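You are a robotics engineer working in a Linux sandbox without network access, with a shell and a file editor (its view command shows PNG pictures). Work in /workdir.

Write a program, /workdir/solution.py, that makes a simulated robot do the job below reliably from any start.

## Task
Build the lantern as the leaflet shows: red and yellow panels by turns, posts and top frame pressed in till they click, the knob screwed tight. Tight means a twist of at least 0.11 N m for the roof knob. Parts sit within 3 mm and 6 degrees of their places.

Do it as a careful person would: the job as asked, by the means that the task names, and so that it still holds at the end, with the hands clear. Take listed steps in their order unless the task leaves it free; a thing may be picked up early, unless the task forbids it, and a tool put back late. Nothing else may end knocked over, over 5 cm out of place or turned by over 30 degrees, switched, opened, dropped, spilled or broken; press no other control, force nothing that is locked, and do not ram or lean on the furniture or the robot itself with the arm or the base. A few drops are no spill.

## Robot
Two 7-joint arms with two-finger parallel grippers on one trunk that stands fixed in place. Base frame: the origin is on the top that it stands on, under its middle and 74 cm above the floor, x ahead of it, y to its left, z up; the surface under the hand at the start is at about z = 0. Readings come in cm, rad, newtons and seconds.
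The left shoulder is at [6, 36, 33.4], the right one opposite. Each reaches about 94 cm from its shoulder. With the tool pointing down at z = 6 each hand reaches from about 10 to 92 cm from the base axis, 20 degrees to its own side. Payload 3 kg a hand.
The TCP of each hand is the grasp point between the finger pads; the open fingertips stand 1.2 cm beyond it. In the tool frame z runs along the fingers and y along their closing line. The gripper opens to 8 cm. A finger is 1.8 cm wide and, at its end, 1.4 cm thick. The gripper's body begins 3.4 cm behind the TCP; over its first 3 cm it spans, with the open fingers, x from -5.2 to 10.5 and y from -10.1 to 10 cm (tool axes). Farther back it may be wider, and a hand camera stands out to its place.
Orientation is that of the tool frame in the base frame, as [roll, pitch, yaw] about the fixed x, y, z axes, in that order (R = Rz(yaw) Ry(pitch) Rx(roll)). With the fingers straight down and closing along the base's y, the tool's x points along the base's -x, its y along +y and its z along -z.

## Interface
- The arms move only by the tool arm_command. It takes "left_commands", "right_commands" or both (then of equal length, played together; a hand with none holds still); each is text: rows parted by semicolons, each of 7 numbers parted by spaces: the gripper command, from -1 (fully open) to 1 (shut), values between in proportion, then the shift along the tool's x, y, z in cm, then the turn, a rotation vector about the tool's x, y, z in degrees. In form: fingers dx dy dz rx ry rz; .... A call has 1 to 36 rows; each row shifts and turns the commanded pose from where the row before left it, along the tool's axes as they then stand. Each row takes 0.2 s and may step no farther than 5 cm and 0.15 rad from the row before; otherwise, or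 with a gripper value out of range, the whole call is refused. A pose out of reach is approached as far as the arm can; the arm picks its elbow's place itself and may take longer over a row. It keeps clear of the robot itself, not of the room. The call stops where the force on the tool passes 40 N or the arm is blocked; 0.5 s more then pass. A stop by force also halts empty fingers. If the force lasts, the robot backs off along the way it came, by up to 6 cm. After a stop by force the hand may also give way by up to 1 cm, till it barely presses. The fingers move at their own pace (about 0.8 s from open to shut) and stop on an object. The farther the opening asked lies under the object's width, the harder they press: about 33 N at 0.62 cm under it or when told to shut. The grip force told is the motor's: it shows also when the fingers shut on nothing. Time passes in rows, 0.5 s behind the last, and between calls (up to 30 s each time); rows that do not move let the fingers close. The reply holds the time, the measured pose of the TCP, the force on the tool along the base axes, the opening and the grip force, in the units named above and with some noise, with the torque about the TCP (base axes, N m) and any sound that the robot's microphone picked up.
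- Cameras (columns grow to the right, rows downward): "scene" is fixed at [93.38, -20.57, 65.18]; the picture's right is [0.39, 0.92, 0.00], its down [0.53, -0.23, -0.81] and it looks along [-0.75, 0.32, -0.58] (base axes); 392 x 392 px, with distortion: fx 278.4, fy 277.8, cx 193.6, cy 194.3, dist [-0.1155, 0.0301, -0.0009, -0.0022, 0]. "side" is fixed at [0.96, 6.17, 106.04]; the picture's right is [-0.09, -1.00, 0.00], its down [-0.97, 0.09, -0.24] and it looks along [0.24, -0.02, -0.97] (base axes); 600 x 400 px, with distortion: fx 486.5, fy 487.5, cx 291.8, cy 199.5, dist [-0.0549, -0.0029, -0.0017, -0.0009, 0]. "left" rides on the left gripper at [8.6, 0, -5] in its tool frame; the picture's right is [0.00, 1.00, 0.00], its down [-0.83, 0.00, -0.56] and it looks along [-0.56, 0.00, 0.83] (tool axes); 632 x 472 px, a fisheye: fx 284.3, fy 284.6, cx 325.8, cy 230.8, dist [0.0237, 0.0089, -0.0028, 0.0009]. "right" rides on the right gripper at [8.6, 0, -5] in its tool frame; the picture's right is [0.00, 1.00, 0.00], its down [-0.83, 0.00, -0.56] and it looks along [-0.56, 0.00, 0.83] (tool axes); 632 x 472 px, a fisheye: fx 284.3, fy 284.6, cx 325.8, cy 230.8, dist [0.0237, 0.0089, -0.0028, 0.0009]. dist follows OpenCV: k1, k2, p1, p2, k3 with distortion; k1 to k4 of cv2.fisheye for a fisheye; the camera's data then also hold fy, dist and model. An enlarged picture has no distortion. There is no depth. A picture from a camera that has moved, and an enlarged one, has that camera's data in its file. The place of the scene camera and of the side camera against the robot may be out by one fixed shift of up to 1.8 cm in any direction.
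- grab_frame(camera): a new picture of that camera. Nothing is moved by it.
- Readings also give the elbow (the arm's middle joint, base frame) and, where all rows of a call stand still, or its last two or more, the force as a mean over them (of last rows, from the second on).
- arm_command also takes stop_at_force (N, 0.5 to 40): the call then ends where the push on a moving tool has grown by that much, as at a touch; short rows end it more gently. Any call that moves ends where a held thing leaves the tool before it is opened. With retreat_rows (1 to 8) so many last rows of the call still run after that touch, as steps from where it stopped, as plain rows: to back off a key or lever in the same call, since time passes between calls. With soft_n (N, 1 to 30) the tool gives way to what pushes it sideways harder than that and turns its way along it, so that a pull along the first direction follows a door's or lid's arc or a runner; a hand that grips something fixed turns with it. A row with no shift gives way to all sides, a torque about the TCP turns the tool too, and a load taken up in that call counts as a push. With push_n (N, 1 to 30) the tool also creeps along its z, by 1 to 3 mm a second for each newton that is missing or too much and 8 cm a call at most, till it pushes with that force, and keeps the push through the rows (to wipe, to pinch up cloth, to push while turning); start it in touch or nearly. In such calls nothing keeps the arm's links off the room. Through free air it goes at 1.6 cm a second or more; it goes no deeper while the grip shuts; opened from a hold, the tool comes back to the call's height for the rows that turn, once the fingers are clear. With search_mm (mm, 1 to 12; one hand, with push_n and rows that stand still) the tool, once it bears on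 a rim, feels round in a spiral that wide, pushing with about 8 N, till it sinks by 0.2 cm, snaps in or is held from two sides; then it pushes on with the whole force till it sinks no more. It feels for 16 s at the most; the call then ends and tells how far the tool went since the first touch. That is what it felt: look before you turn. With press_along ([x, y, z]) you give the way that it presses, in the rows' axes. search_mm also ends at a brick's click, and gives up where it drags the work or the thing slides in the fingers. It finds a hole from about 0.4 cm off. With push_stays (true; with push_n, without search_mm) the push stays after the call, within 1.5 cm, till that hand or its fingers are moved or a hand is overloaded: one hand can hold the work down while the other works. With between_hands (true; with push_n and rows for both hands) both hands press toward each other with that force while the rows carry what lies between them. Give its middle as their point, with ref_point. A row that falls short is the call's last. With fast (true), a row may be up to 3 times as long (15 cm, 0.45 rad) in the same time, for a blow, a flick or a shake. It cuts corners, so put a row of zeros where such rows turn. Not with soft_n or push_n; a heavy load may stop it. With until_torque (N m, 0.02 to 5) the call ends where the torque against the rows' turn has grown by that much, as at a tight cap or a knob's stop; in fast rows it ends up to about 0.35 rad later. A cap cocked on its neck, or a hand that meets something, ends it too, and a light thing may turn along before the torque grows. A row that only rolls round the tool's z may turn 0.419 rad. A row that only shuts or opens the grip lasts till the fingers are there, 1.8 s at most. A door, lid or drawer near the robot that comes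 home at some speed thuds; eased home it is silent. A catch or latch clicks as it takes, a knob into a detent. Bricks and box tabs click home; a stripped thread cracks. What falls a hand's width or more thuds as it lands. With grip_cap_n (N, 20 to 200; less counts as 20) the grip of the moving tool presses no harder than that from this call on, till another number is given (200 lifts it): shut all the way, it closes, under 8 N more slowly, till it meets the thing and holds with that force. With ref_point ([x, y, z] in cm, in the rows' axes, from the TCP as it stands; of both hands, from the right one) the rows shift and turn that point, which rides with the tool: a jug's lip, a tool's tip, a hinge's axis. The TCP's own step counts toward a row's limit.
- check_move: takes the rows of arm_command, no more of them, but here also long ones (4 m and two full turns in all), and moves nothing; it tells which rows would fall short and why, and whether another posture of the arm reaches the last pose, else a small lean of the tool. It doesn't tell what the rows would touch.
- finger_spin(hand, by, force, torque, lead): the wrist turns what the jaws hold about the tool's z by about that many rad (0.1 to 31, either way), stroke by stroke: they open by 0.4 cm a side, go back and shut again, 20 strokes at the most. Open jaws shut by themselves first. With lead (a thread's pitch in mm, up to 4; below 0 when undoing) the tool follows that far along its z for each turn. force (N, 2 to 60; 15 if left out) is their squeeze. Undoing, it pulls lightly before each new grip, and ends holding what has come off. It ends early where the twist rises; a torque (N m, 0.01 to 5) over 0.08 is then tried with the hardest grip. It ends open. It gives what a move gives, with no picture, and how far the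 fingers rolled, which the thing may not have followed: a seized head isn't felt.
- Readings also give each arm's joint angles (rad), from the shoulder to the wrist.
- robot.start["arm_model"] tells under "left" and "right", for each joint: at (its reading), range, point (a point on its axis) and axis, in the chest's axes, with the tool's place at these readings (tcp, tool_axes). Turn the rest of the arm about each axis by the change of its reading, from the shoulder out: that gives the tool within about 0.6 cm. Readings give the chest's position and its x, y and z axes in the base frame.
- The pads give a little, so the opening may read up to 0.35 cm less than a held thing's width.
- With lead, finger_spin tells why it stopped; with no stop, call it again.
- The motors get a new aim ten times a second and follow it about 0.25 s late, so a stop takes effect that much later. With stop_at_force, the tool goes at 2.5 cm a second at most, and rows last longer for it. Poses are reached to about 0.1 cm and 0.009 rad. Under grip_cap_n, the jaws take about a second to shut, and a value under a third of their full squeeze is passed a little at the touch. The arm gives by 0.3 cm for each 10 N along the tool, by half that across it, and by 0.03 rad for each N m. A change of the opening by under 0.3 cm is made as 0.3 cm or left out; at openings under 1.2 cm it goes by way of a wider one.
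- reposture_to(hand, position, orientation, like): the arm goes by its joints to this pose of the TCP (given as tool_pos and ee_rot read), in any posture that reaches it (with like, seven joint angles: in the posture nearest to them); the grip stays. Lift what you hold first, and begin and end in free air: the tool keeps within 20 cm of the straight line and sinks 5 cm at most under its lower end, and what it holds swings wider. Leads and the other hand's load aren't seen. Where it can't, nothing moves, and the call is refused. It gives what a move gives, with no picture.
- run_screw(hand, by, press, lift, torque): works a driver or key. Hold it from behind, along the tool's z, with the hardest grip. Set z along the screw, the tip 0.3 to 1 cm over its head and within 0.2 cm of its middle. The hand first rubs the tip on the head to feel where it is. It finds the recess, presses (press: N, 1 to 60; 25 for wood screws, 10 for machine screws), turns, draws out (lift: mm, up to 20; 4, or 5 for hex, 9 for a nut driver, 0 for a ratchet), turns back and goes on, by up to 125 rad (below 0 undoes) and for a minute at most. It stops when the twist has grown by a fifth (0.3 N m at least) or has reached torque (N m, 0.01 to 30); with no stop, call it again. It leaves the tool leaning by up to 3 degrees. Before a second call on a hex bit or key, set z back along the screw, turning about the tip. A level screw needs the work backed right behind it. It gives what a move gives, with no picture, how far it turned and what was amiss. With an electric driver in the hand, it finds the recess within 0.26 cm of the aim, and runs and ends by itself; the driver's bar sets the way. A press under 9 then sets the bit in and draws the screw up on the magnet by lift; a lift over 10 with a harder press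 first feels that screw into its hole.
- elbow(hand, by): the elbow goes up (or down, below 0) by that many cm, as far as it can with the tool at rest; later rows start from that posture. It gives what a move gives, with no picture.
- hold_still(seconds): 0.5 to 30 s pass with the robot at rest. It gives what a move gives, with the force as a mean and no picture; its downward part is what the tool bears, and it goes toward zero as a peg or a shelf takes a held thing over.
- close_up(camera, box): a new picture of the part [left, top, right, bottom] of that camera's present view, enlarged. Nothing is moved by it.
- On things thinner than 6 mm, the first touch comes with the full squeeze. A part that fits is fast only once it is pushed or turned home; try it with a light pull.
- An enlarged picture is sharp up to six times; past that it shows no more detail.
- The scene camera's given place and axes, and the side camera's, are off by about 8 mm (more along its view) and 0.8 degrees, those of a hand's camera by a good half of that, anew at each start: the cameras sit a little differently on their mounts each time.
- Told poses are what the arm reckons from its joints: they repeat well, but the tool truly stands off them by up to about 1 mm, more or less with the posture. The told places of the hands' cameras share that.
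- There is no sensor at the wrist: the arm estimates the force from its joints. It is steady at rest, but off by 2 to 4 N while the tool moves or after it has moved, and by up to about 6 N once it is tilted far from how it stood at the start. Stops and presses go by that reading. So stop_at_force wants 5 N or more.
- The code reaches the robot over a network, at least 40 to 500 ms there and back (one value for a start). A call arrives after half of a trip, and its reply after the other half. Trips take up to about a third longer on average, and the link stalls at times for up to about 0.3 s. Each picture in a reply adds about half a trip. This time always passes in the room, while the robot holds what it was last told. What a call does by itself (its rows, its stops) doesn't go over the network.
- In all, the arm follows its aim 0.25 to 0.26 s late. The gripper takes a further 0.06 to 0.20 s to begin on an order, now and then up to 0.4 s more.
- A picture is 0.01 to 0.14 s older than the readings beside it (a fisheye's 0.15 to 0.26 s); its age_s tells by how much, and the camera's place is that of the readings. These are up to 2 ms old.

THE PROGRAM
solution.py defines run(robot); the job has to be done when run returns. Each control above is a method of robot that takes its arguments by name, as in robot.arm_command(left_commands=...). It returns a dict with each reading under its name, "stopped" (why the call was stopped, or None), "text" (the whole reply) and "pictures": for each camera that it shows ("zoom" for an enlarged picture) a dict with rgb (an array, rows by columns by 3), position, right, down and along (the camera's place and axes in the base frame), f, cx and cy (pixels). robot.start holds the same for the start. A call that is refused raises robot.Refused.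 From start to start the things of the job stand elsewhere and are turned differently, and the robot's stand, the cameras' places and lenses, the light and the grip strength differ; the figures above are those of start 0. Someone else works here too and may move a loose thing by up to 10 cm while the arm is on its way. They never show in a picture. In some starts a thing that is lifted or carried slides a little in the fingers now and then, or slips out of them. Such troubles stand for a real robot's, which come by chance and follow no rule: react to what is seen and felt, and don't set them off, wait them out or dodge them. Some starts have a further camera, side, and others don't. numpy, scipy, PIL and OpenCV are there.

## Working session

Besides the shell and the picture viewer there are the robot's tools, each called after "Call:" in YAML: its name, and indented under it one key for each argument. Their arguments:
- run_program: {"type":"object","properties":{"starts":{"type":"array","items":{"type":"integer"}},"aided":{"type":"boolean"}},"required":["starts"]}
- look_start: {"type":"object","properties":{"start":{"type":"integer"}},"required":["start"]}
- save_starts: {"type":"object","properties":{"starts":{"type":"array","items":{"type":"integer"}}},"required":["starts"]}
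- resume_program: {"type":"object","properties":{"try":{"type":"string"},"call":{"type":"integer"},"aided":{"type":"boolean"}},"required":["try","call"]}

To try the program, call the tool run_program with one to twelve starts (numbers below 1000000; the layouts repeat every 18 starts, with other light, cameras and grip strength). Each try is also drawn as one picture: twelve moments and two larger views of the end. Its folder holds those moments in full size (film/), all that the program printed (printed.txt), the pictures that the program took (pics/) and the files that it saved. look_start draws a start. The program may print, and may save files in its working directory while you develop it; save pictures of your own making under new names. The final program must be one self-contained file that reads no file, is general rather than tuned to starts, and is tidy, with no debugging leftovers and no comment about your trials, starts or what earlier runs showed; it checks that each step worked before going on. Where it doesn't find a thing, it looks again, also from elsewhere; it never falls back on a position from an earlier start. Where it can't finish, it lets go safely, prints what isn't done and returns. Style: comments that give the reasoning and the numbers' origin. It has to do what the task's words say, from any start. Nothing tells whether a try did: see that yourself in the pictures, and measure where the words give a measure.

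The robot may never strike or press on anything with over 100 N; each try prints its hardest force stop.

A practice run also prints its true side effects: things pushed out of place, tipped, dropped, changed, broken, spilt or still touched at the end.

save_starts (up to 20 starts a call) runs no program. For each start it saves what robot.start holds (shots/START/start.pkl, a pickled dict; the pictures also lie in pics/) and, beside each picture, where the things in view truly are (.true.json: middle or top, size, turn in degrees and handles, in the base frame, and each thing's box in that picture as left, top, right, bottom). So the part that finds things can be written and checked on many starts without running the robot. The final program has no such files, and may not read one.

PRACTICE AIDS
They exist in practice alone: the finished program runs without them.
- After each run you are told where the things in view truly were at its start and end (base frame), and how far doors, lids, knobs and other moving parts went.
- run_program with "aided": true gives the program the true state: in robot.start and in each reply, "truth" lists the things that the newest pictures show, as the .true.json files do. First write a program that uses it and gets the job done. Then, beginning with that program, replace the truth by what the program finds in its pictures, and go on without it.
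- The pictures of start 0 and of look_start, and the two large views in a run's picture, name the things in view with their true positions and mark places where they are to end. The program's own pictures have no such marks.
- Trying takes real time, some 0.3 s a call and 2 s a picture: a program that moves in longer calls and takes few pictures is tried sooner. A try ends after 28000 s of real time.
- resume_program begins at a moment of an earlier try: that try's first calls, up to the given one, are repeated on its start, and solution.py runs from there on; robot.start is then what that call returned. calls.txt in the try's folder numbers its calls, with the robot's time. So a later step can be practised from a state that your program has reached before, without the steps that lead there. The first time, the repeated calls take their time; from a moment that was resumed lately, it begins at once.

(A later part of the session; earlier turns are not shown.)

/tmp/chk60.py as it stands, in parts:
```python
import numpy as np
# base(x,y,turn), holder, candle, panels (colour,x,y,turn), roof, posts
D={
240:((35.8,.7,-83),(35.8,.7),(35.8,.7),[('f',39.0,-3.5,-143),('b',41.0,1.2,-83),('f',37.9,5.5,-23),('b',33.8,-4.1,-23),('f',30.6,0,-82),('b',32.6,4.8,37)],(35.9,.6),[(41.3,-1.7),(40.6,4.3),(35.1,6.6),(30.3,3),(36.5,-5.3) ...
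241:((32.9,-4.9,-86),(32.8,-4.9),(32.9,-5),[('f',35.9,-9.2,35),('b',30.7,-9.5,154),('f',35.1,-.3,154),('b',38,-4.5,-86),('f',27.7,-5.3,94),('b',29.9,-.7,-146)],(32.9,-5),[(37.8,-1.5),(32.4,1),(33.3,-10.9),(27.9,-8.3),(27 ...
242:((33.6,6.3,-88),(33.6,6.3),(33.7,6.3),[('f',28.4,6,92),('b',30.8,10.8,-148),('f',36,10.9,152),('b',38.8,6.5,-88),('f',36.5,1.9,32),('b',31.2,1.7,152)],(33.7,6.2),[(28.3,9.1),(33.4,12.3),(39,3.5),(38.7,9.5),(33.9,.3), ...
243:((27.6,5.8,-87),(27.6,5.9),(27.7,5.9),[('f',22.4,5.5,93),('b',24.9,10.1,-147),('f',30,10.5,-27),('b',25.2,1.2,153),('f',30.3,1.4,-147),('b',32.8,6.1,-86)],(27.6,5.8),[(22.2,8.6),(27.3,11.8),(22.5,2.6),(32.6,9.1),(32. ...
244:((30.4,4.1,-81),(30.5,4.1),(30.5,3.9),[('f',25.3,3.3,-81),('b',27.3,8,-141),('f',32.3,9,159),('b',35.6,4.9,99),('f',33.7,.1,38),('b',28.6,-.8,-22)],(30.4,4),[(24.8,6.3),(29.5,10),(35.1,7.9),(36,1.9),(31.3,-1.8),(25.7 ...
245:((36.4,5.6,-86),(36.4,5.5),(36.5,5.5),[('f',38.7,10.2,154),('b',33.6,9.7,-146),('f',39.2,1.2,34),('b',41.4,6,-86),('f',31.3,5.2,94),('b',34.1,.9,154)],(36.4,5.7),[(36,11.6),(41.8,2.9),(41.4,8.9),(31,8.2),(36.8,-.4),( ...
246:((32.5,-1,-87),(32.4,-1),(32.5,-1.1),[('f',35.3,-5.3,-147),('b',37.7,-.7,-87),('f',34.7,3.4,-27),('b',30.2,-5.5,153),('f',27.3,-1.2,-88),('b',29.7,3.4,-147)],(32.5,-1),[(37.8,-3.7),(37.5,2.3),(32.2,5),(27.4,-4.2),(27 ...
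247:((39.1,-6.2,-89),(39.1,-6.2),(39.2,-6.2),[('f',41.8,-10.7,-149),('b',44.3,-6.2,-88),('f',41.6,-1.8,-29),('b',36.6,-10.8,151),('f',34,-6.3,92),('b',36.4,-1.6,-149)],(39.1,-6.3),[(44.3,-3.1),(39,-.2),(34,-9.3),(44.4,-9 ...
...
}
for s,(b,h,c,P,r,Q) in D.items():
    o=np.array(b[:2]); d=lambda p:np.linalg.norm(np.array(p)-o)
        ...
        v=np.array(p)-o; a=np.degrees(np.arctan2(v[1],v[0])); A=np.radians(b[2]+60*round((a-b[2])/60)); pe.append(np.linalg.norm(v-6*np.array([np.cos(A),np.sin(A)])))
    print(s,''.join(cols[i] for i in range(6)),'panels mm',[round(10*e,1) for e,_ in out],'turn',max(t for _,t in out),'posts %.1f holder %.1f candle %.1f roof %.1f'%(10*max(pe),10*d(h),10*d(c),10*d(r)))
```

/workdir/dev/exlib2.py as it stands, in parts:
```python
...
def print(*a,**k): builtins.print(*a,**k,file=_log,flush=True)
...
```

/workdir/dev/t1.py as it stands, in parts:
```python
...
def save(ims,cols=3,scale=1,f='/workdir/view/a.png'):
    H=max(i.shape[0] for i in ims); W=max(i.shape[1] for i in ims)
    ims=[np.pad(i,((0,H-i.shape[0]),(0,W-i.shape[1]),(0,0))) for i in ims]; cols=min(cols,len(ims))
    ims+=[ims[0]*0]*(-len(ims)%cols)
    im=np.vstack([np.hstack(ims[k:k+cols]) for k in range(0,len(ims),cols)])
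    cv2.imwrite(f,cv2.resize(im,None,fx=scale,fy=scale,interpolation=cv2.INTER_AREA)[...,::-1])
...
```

```bash
cd /workdir && cat > /tmp/chk61.py <<'E'
import re
src=open('/tmp/chk60.py').read()
head,tail=src.split("for s,(b,h,c,P,r,Q)")
exec('''import numpy as np
D={
252:((31.3,5.2,-89),(31.4,5.3),(31.4,5.2),[('f',28.7,9.7,-149),('b',26.1,5.1,91),('f',28.7,.7,151),('b',33.8,9.8,-28),('f',36.5,5.3,-88),('b',34,.7,-149)],(31.4,5.2),[(26.1,8.1),(31.3,11.2),(36.6,2.3),(36.5,8.3),(26.2,2.1),(31.4,-.8)]),
253:((41.2,0,-81),(41.2,0),(41.2,.1),[('f',43.1,4.9,-20),('b',46.3,.8,-80),('f',44.4,-4,-141),('b',39.4,-4.9,-21),('f',36.1,-.8,100),('b',38,4.1,40)],(41.2,0),[(45.9,3.8),(40.3,6),(46.8,-2.1),(35.6,2.2),(42.1,-5.9),(36.5,-3.7)]),
254:((36.3,.3,-85),(36.3,.3),(36.4,.4),[('f',39.2,-3.7,35),('b',41.5,.7,-84),('f',38.5,5,155),('b',34.2,-4.4,-25),('f',31.2,-.2,-85),('b',33.4,4.5,-145)],(36.3,.2),[(41.8,-2.2),(30.9,2.8),(41.2,3.8),(35.8,6.3),(36.9,-5.7),(31.4,-3.2)]),
255:((33.4,-.3,-88),(np.nan,np.nan),(33.5,-.3),[('f',36,-4.6,32),('b',38.6,-.1,-87),('f',35.8,4.4,-28),('b',31.1,-4.8,-28),('f',28.2,-.4,-88),('b',30.7,4.1,-149)],(33.5,-.3),[(38.5,2.9),(38.7,-3.1),(33.2,5.7),(28.1,2.5),(33.6,-6.3),(28.3,-3.5)]),
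256:((39.1,-10.9,-87),(39.1,-10.8),(39.1,-11),[('f',41.5,-6.3,153),('b',44.2,-10.7,-87),('f',42,-15.1,-147),('b',36.9,-15.4,-27),('f',34.1,-11.1,-87),('b',36.5,-6.6,-147)],(39.1,-10.9),[(34.1,-14.1),(44.2,-7.6),(39.4,-16.9),(33.8,-8.1),(38.9,-4.9),(44.5,-13.6)]),
257:((38.4,-10.7,-89),(38.4,-10.8),(38.4,-10.7),[('f',41.2,-15.1,31),('b',43.6,-10.7,-88),('f',40.9,-6.3,-29),('b',35.9,-15.3,-29),('f',33.2,-10.9,-88),('b',35.7,-6.4,31)],(38.4,-10.7),[(33.3,-13.9),(43.6,-7.6),(38.6,-16.7),(33.2,-7.9),(38.3,-4.7),(43.7,-13.6)]),
}
for s,(b,h,c,P,r,Q)'''+tail.replace("round(10*e,1)","float(round(10*e,1))"))
E
python3 /tmp/chk61.py
cmp solution.py runs/061_start252/solution.py && cmp solution.py runs/060_start240/solution.py && echo "solution.py is the file that ran"
python3 - <<'E'
from PIL import Image, ImageDraw
import glob,os
S=list(range(252,258))
W=Image.new('RGB',(5*300,len(S)*250))
for r,s in enumerate(S):
    fs=sorted(glob.glob(f'/workdir/runs/061_start{s}/pics/*.png'),key=lambda f:int(os.path.basename(f).split('_')[0]))
    pick=[sorted(glob.glob(f'/workdir/runs/061_start{s}/film/*.png'))[-1],fs[-1],fs[-3],fs[-5],fs[-6]]
    for c,f in enumerate(pick):
        im=Image.open(f).convert('RGB'); im.thumbnail((300,250)); ImageDraw.Draw(im).text((4,4),f'{s} {os.path.basename(f)}',fill=(255,255,0))
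        W.paste(im,(300*c,250*r))
W.save('/tmp/ends61.png')
E
```

```text
252 fbfbfb panels mm [0.9, 0.1, 0.9, 0.6, 0.1, 0.5] turn 1 posts 1.0 holder 1.4 candle 1.0 roof 1.0
253 bfbfbf panels mm [0.6, 0.3, 0.8, 0.8, 0.3, 0.9] turn 1 posts 0.8 holder 0.0 candle 1.0 roof 0.0
254 bfbfbf panels mm [2.7, 0.6, 0.1, 1.0, 0.9, 1.0] turn 1 posts 0.8 holder 0.0 candle 1.4 roof 1.0
255 bfbfbf panels mm [1.9, 0.2, 1.2, 1.6, 0.8, 0.5] turn 1 posts 0.2 holder nan candle 1.0 roof 1.0
256 bfbfbf panels mm [0.5, 1.1, 1.7, 2.1, 2.0, 2.4] turn 0 posts 1.1 holder 1.0 candle 1.0 roof 0.0
257 bfbfbf panels mm [1.4, 0.9, 1.5, 0.6, 1.1, 1.6] turn 1 posts 1.2 holder 1.0 candle 0.0 roof 0.0
solution.py is the file that ran
```

View /tmp/ends61.png

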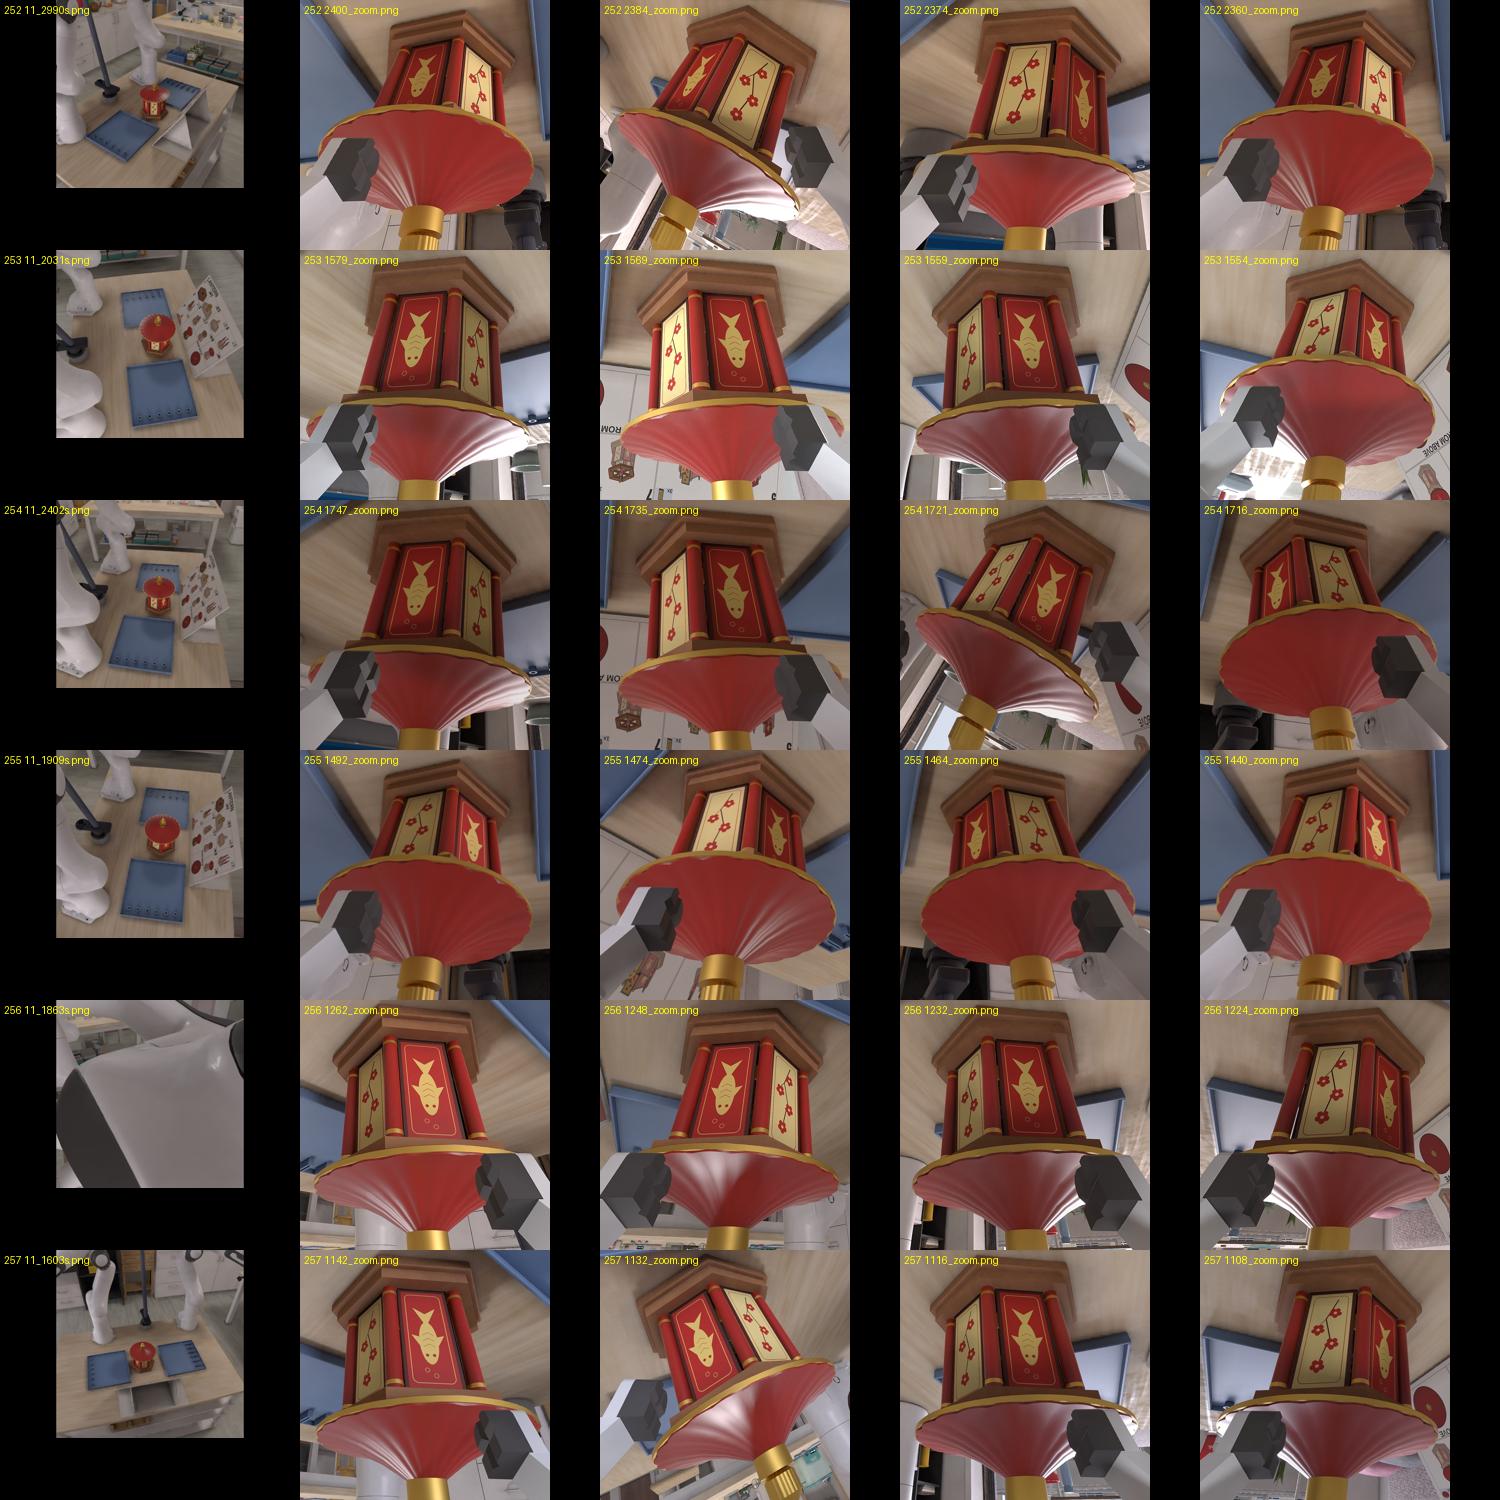

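View /workdir/runs/061_start252/film.png

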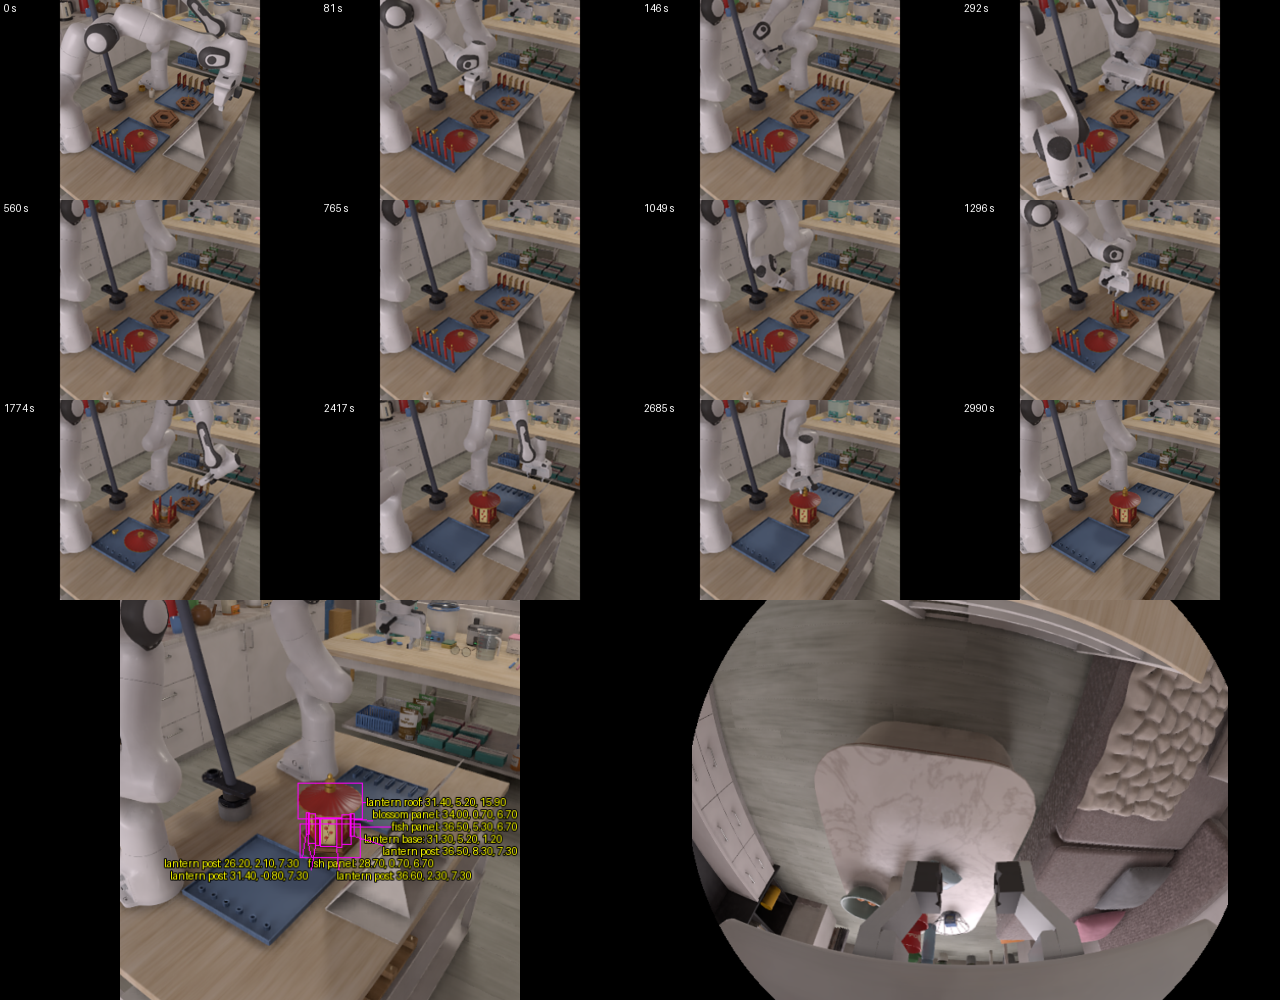

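```bash
cd /workdir && grep -n "^STEPS" -B14 -A6 solution.py; grep -n "^SLOTS" -B8 -A4 solution.py; grep -n -i "symmetr\|by turns\|alternat" solution.py; ls /workdir /workdir/*.png /tmp/*leaf* 2>/dev/null | head -60
```

```text
649-    fitting = Fitting(0.36, 2.5, 6, False)
650-
651-    def outline(self, eye):
652-        return silhouette(self.profile, eye, OFF_GOLD)
653-
654-
655-TRAY, LEAFLET, BASE, HOLDER, CANDLE, POST = Tray(), Leaflet(), Base(), Holder(), Candle(), Post()
656-RED, YELLOW = Panel("red panel", "red"), Panel("yellow panel", "straw")
657-SLOT, FRAME, ROOF, KNOB = Slot(), Frame(), Roof(), Knob()
658-
659-# The parts in the leaflet's order, with their seats on the base. A slot's y points inward, and the
660-# knob's seat is where its thread starts.
661-HOLES = [turn("z", 60 * k) @ shift(6, 0, 1.2) for k in range(6)]
662-SLOTS = [turn("z", 30 + 60 * k) @ shift(5.196, 0, 1.2) @ turn("z", 90) for k in range(6)]
663:STEPS = [(HOLDER, [shift(0, 0, 1.2)]), (CANDLE, [shift(0, 0, 1.5)]), (POST, HOLES), (RED, SLOTS[0::2]),
664-         (YELLOW, SLOTS[1::2]), (FRAME, [shift(0, 0, 12.4)]), (ROOF, [shift(0, 0, 13.6)]),
665-         (KNOB, [shift(0, 0, 18.81)])]
666-
667-
668-class Upper(Kind):
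669-    """A part whose foot is hidden up to some height."""
654-
655-TRAY, LEAFLET, BASE, HOLDER, CANDLE, POST = Tray(), Leaflet(), Base(), Holder(), Candle(), Post()
656-RED, YELLOW = Panel("red panel", "red"), Panel("yellow panel", "straw")
657-SLOT, FRAME, ROOF, KNOB = Slot(), Frame(), Roof(), Knob()
658-
659-# The parts in the leaflet's order, with their seats on the base. A slot's y points inward, and the
660-# knob's seat is where its thread starts.
661-HOLES = [turn("z", 60 * k) @ shift(6, 0, 1.2) for k in range(6)]
662:SLOTS = [turn("z", 30 + 60 * k) @ shift(5.196, 0, 1.2) @ turn("z", 90) for k in range(6)]
663-STEPS = [(HOLDER, [shift(0, 0, 1.2)]), (CANDLE, [shift(0, 0, 1.5)]), (POST, HOLES), (RED, SLOTS[0::2]),
664-         (YELLOW, SLOTS[1::2]), (FRAME, [shift(0, 0, 12.4)]), (ROOF, [shift(0, 0, 13.6)]),
665-         (KNOB, [shift(0, 0, 18.81)])]
666-
288:    # stays symmetric, so that its middle is the edge.
440:    rests: the poses in which it can lie on a flat top. period: its symmetry about z (0: round).
/workdir:
dev
log.txt
pics
runs
shots
solution.py
solution_060.py.bak
src
src_bak1
src_bak10
src_bak11
src_bak12
src_bak13
src_bak14
src_bak15
src_bak16
src_bak17
src_bak2
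src_bak3
src_bak4
src_bak5
src_bak6
src_bak7
src_bak8
src_bak9
start0
view
```

```bash
cd /workdir && python3 - <<'E'
from PIL import Image, ImageDraw
import glob,os
W=Image.new('RGB',(6*260,4*200))
for r,(run,s) in enumerate([(61,252),(61,255)]):
    fs=sorted(glob.glob(f'/workdir/runs/0{run}_start{s}/pics/*.png'),key=lambda f:int(os.path.basename(f).split('_')[0]))
    for c,f in enumerate(fs[:12]):
        im=Image.open(f).convert('RGB'); im.thumbnail((260,200)); ImageDraw.Draw(im).text((4,4),f'{s} {os.path.basename(f)}',fill=(255,255,0))
        W.paste(im,(260*(c%6),200*(2*r+c//6)))
W.save('/tmp/first61.png')
E
```

```text
(no output)
```

View /tmp/first61.png

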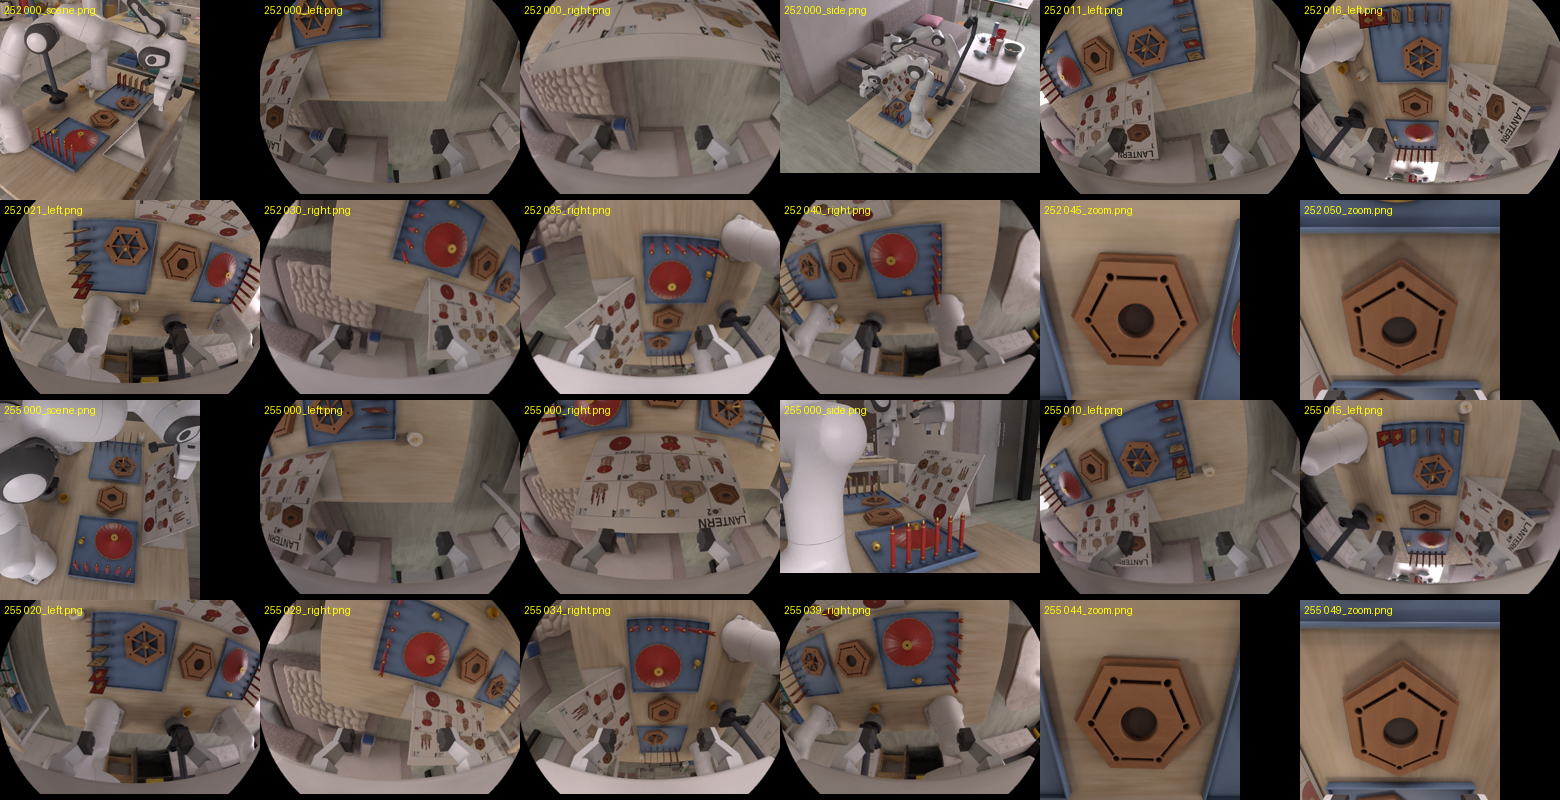

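```bash
cd /workdir; ls view | head -40; grep -n "BASE\b" solution.py | head -20
```

```text
a.png
leaf.png
sides0.png
sides1.png
655:TRAY, LEAFLET, BASE, HOLDER, CANDLE, POST = Tray(), Leaflet(), Base(), Holder(), Candle(), Post()
683:    def __init__(self, parts=((BASE, STANDING),)):
687:        top, seat = [part for part in parts if part[0] in (BASE, FRAME, ROOF)][-1]
690:        if top is BASE:
711:        self.shown = [part for part in parts if part[0] in (BASE, POST)]
1067:            heights[length(points[:, :2] - self.lantern.pose[:2, 3]) < 6.8] = BASE.top
2189:            pose, _ = self.table.search(BASE, [view], base).refine(base.pose[None], spread(0.8, 0.5, 0, 3))
2190:            pose, fit = self.measure(BASE, pose, [view], spread(0.4, 0.8, 0.5, 2), base)
2208:        fit = fit_edges(BASE, views, lambda step, view: placing(rough + step, view),
2404:        kind, sunk = thing.kind, thing.kind.fitting.depth * (thing.pose[2, 3] < BASE.top)
```

```bash
cd /workdir && python3 - <<'E'
from PIL import Image
im=Image.open('runs/061_start255/pics/000_right.png').convert('RGB')
print(im.size)
im.crop((40,70,580,340)).rotate(180).resize((1620,810),Image.LANCZOS).save('/tmp/leaf.png')
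E
```

```text
(632, 472)
```

View /tmp/leaf.png

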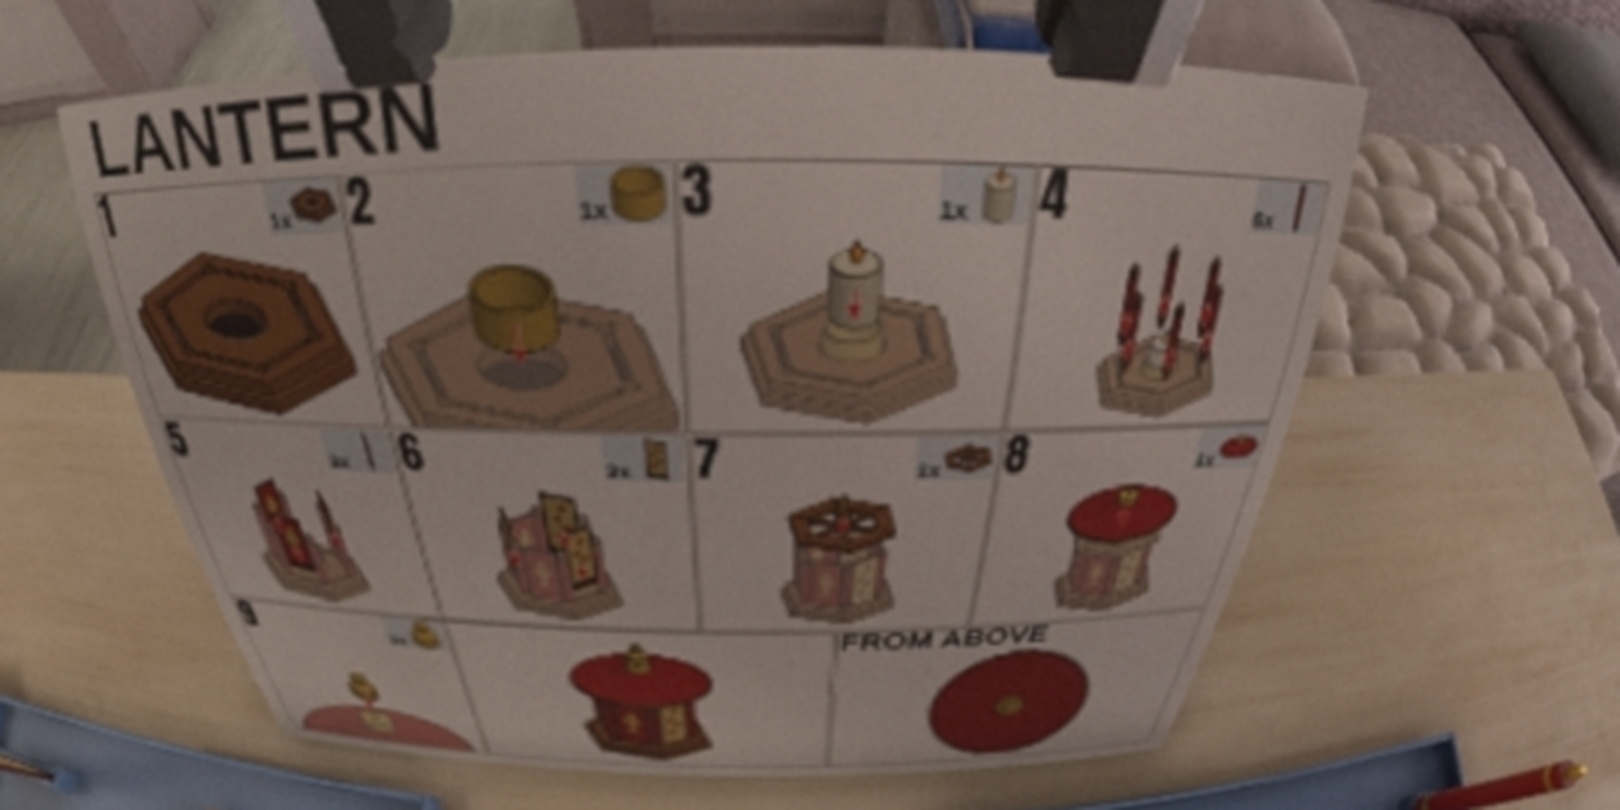

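```bash
cd /workdir && sed -n 2095,2235p solution.py; grep -n "def locate_lantern" -A32 solution.py; grep -n "class Base" -A22 solution.py
```

```text
    def __init__(self, arms, table, planner):
        self.arms, self.table, self.planner = arms, table, planner

    def robot_parts(self, arm):
        """What of the robot may stand in this arm's pictures, besides its own fingers."""
        return np.vstack([PEDESTALS, MAST] + [other.spheres for other in self.arms if other is not arm])

    def glance(self, arm, load=NO_BALLS):
        view = arm.glance(np.vstack([self.robot_parts(arm), load]))
        if arm.table is not None:
            view.colours = colour_maps(view, arm.table)
        return view

    def zoom(self, arm, spheres, margin=0.5):
        corners = spheres[:, None, :3] + (spheres[:, None, 3:] + margin) * np.vstack([np.eye(3), -np.eye(3)])
        view = arm.zoom(corners.reshape(-1, 3), self.robot_parts(arm))
        view.colours = colour_maps(view, arm.table)
        return view

    def measure(self, kind, pose, views, sigma, without, load=NO_BALLS, frame=None):
        """Fits a pose, leaving out the edges that the load and all things but one hide."""
        spheres = np.vstack([self.table.spheres(without), load])
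        spheres = spheres[length(spheres[:, :3] - pose[:3, 3]) < 35] * [1, 1, 1, 0.85]
        found, fit = fit_pose(kind, pose, views, sigma, spheres, frame)
        return found, fit

    def outlook(self, arm, x, y, z, yaw):
        self.planner.go(arm, shift(x, y * arm.side, z) @ downward(yaw * arm.side))
        arm.rest()
        return self.glance(arm)

    def survey(self):
        """Finds everything, and calibrates the cameras on the way."""
        for arm in self.arms:
            arm.follow([raised(arm.pose, max(0, 37 - arm.pose[2, 3]))])
        views = {}
        for arm in self.arms:
            views[arm] = [self.outlook(arm, *place) for place in OUTLOOKS[:3]]
            arm.table = table_chroma(views[arm])
            for view in views[arm]:
                view.colours = colour_maps(view, arm.table)
        every = [view for arm in self.arms for view in views[arm]]
        self.find_large_things(every)
        for arm in reversed(self.arms):
            self.calibrate(arm)
            for view in views[arm]:
                view.remount(arm.mount)
        base = self.table.lantern.pose
        self.find_large_things(every)
        self.table.lantern.pose, self.table.lantern.known = base, True
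        for arm, tray in zip(self.arms, self.table.of(TRAY)):
            tray.pose = self.fit_tray(tray, tray.pose, views[arm])
        self.table.read_racks(every)
        for kind in (HOLDER, KNOB, CANDLE):
            # Each is sought anew from close by before it is taken.
            pose, _ = self.table.find(kind, every, rests=kind.rests[:2 if kind is KNOB else 1])
            self.table.things.append(Thing(kind, pose))

    def find_large_things(self, views):
        """The trays lie to either side and the leaflet at the back, all squarely to the robot."""
        self.table.things, square, base = [], (-10, 0, 10), Lantern()
        for kind, area, yaws in ((TRAY, [(15, 55), (0, 55)], square), (TRAY, [(15, 55), (-55, 0)], square),
                                 (LEAFLET, [(50, 90), (-30, 30)], square), (ROOF, Table.AREA, None),
                                 (base, Table.AREA, None), (FRAME, Table.AREA, None)):
            pose, score = self.table.find(kind, views, area, kind.rests[:1], yaws)
            if score < SEEN / 2:
                raise Setback(f"the {kind.name} wasn't found")
            self.table.things.append(Thing(kind, pose, known=kind in (TRAY, LEAFLET)))
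        self.table.lantern = self.table.of(base)[0]

    def fit_tray(self, tray, start, views):
        pose, fit = self.measure(TRAY, start, views, spread(0.5, 0.01, 0.01, 2), tray)
        return pose if fit.share > CONFIRMED else tray.pose

    def sight_tray(self, tray):
        """Measures a tray again, from the same places as at first."""
        arm = next(arm for arm in self.arms if arm.side * tray.middle[1] > 0)
        views = [self.outlook(arm, *place) for place in OUTLOOKS[:3]]
        yaws = [heading(tray.pose[:3, 0]) + yaw for yaw in range(-30, 31, 10)]
        start, _ = self.table.find(TRAY, views, around(tray.middle), yaws=yaws, without=[tray])
        self.table.move_tray(tray, self.fit_tray(tray, start, views))
        self.table.pushed.remove(tray)

    def calibrate(self, arm):
        """Finds how the camera truly sits on the hand, from the base seen from four sides.

        The base's height is known. A mount error moves the base's apparent place round with the
        hand's yaw, and the far picture tells an error of angle from one of place."""
        base, views, apparent = self.table.lantern, [], []
        for yaw, height, aside in ((-180, 20, (2, 0)), (-90, 14, (0, 0)), (-90, 34, (0, 22)), (0, 17, (-3, 0))):
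            x, y = base.pose[:2, 3]
            self.planner.go(arm, shift(x + aside[0], y + aside[1] * arm.side, height) @ downward(yaw * arm.side))
            arm.rest()
            view = self.zoom(arm, base.spheres, 1.5)
            pose, _ = self.table.search(BASE, [view], base).refine(base.pose[None], spread(0.8, 0.5, 0, 3))
            pose, fit = self.measure(BASE, pose, [view], spread(0.4, 0.8, 0.5, 2), base)
            if fit.share < CONFIRMED:
                raise Setback("the base isn't where it was seen")
            views.append(view)
            apparent.append(pose)

        def placing(values, view):
            return (inverse(view.told @ nudged(np.eye(4), values[:6]))
                    @ nudged(base.pose, [*values[6:8], 0, 0, 0, values[8]]))

        def misses(values):
            holes = circle(6, 2.25, 6)
            return np.concatenate([values / doubt] + [
                (view.pixels(apply(placing(values, view), holes)) - view.project(apply(pose, holes))).ravel()
                for view, pose in zip(views, apparent)])

        doubt = np.r_[spread(0.6, 0.6, 0.5, 0.5), 2, 2, 0.1]
        rough = least_squares(misses, np.zeros(9)).x
        fit = fit_edges(BASE, views, lambda step, view: placing(rough + step, view),
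                        np.r_[spread(0.1, 0.1, 0.25, 0.25), 0.1, 0.1, 0.01])
        values = rough + fit.step
        if fit.share < 0.65:
            raise Setback("the base moved while the camera was calibrated")
        arm.mount = values[:6]
        base.pose = nudged(base.pose, [*values[6:8], 0, 0, 0, values[8]])

    def inspect(self, thing):
        """Measures a thing from two sides, or more if need be, and notes whether it is there.
        Returns the whole pictures."""
        wholes, zooms = [], []
        for _ in range(4):
            arm = self.planner.go_and_see(thing, wholes)
            arm.rest()
            if self.table.racked(thing) and not wholes and self.sight_loose(arm, thing):
                break
            wholes.append(self.glance(arm))
            if self.table.seek(thing, wholes, around(thing.middle)):
                search = CloseSearch(thing, wholes, self.table)
                candidates = search.candidates()
                thing.found_at(candidates[0][0])
                zooms.append(self.zoom(arm, thing.spheres, 2.0))
                enough = CERTAIN if len(zooms) == 2 else 0.65
                if len(zooms) > 1 and self.identify(thing, zooms, search, candidates) > enough:
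                    break
            elif len(wholes) > 1:       # from one side alone, it may be hidden or edge-on
                break
2384:    def locate_lantern(self):
2385-        """Looks for the lantern from up to five sides; returns whether it was found."""
2386-        lantern, wholes = self.table.lantern, []
2387-        for _ in range(5):
2388-            arm = self.planner.go_and_see(lantern, wholes)
2389-            arm.rest()
2390-            if self.sight_lantern(arm):
2391-                break
2392-            wholes.append(self.glance(arm))
2393-        return lantern.known
2394-
2395-    def sight_slot(self, arm, held, stand, load):
2396-        """A slot leaves 0.05 cm to each side, less than an arm is off from one posture to another.
2397-        So it is measured from where the arm is now, unless its neighbours hide it."""
2398-        view = self.zoom(arm, moved_balls(stand, SLOT.spheres))
2399-        pose, fit = self.measure(SLOT, stand, [view], spread(0.15, 0.02, 0.1, 0.7), held, load)
2400-        return pose if fit.share > 0.65 and fit.count > 15 else stand
2401-
2402-    def sight_seated(self, arm, thing):
2403-        """Whether a part that has been let go in its seat is there."""
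2404-        kind, sunk = thing.kind, thing.kind.fitting.depth * (thing.pose[2, 3] < BASE.top)
2405-        sigma = np.r_[0.1, 0.05, 0.1, np.radians([3, 0.3, 0.5])] if kind.period else spread(0.12, 0.25, 1, 1)
2406-        pose, fit = self.measure(Upper(kind, sunk), thing.pose, [self.zoom(arm, thing.spheres)], sigma, thing)
2407-        return fit.share > CONFIRMED and length(pose[:3, 3] - thing.pose[:3, 3]) < 0.6
2408-
2409-    def sight_flank(self, arm):
2410-        """Measures the finished lantern from the side, and returns the picture. The round roof
2411-        hasn't told how the lantern is turned, so all turns are tried if the last known doesn't fit."""
2412-        lantern, fits = self.table.lantern, []
2413-        arm.rest()
2414-        posts = [moved_balls(pose, POST.spheres) for kind, pose in lantern.pieces if kind is POST]
2415-        view = self.zoom(arm, np.vstack(posts), 1.5)
2416-        before = lantern.pose
500:class Base(Kind):
501-    name, period, colours = "base", 60, ("brown", "amber")
502-    top = 2.4
503-    marks = [("brown", 1, np.vstack([circle(3.8, 2.4, 6), circle(7.2, 2.2, 6), circle(6.2, 2.2, 6, 30)])),
504-             ("brown", -1, np.vstack([circle(9.6, 0.6, 6), circle(8.4, 0.6, 6, 30)])),
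505-             ("blue", -1, circle(3.2, 2.4, 6, 30))]
506-    spheres = discs([3.5, 5.4, 7.0], 1.2, 1.15)
507-    # The dark insides of the holes and slots begin below the 0.15 cm chamfers.
508-    openings = sixfold(moved_edges(shift(6), ring(0.41, 2.25, OFF_DARK, 12)),
509-                       *(moved_edges(turn("z", 30), line([5.196 + 0.18 * side, -1.9, 2.25],
510-                                                         [5.196 + 0.18 * side, 1.9, 2.25],
511-                                                         [side, 0, 0], OFF_DARK, 7)) for side in (-1, 1)))
512-
513-    def outline(self, eye):
514-        return joined([self.openings, silhouette([(8.5, 0), (8.5, 1.1), (7.85, 1.11), (7.85, 2.3)], eye, OFF_WARM,
515-                                                 hexagon=True)])
516-
517-
518-class Holder(Kind):
519-    name, rests, twins = "candle holder", (STANDING, lying(2.25)), (upside_down(2.8),)
520-    marks = [("gold", 1, np.vstack([circle(1.9, 2.5, 8), circle(1.9, 0.3, 8)])),
521-             ("gold", -1, np.vstack([circle(3.4, 1.4, 10)]))]
522-    spheres = np.vstack([discs([1.55], z, 0.7) for z in (0.7, 1.4, 2.1)])
```

```bash
cd /workdir && grep -n "period" solution.py
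```

```text
99:def wrapped(degrees, period=360):
100:    return (degrees + period / 2) % period - period / 2
440:    rests: the poses in which it can lie on a flat top. period: its symmetry about z (0: round).
445:    period = 0
471:    name, period = "tray", 180
487:    name, period = "leaflet", 360
501:    name, period, colours = "base", 60, ("brown", "amber")
561:    period = 180
611:    name, period, colours = "top frame", 60, ("brown", "gold", "amber")
681:    name, period = "lantern", 60
852:            period = self.kind.period if abs(rest[2, 2]) > 0.9 else 360
853:            for yaw in yaws or np.arange(0, max(period, 1), 15):
916:            poses = poses[~(alike & (np.abs(poses[:, :3, 1] @ poses[0, :3, 1]) > (0.9 if self.kind.period else -1)))]
1034:        if self.kind.period and pose[2, 2] > 0.9:
1036:            pose = pose @ turn("z", wrapped(turned, self.kind.period) - turned)
1816:        pose = thing.pose if kind.period else squared(thing.pose)
1842:            fits = np.flatnonzero((lift < 1.4) & (slant < (0.75 if kind.period else 0.35)) & (tools[:, 2, 2] < 0.1))
1935:        spins = np.array([turn("z", spin) for spin in range(0, 360, kind.period or 15)])
2324:            sigma = np.r_[0.35, 0.35, 0.05, np.radians([1.5, 0.3 if kind.period else 1.5, 1.5])]
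2405:        sigma = np.r_[0.1, 0.05, 0.1, np.radians([3, 0.3, 0.5])] if kind.period else spread(0.12, 0.25, 1, 1)
```

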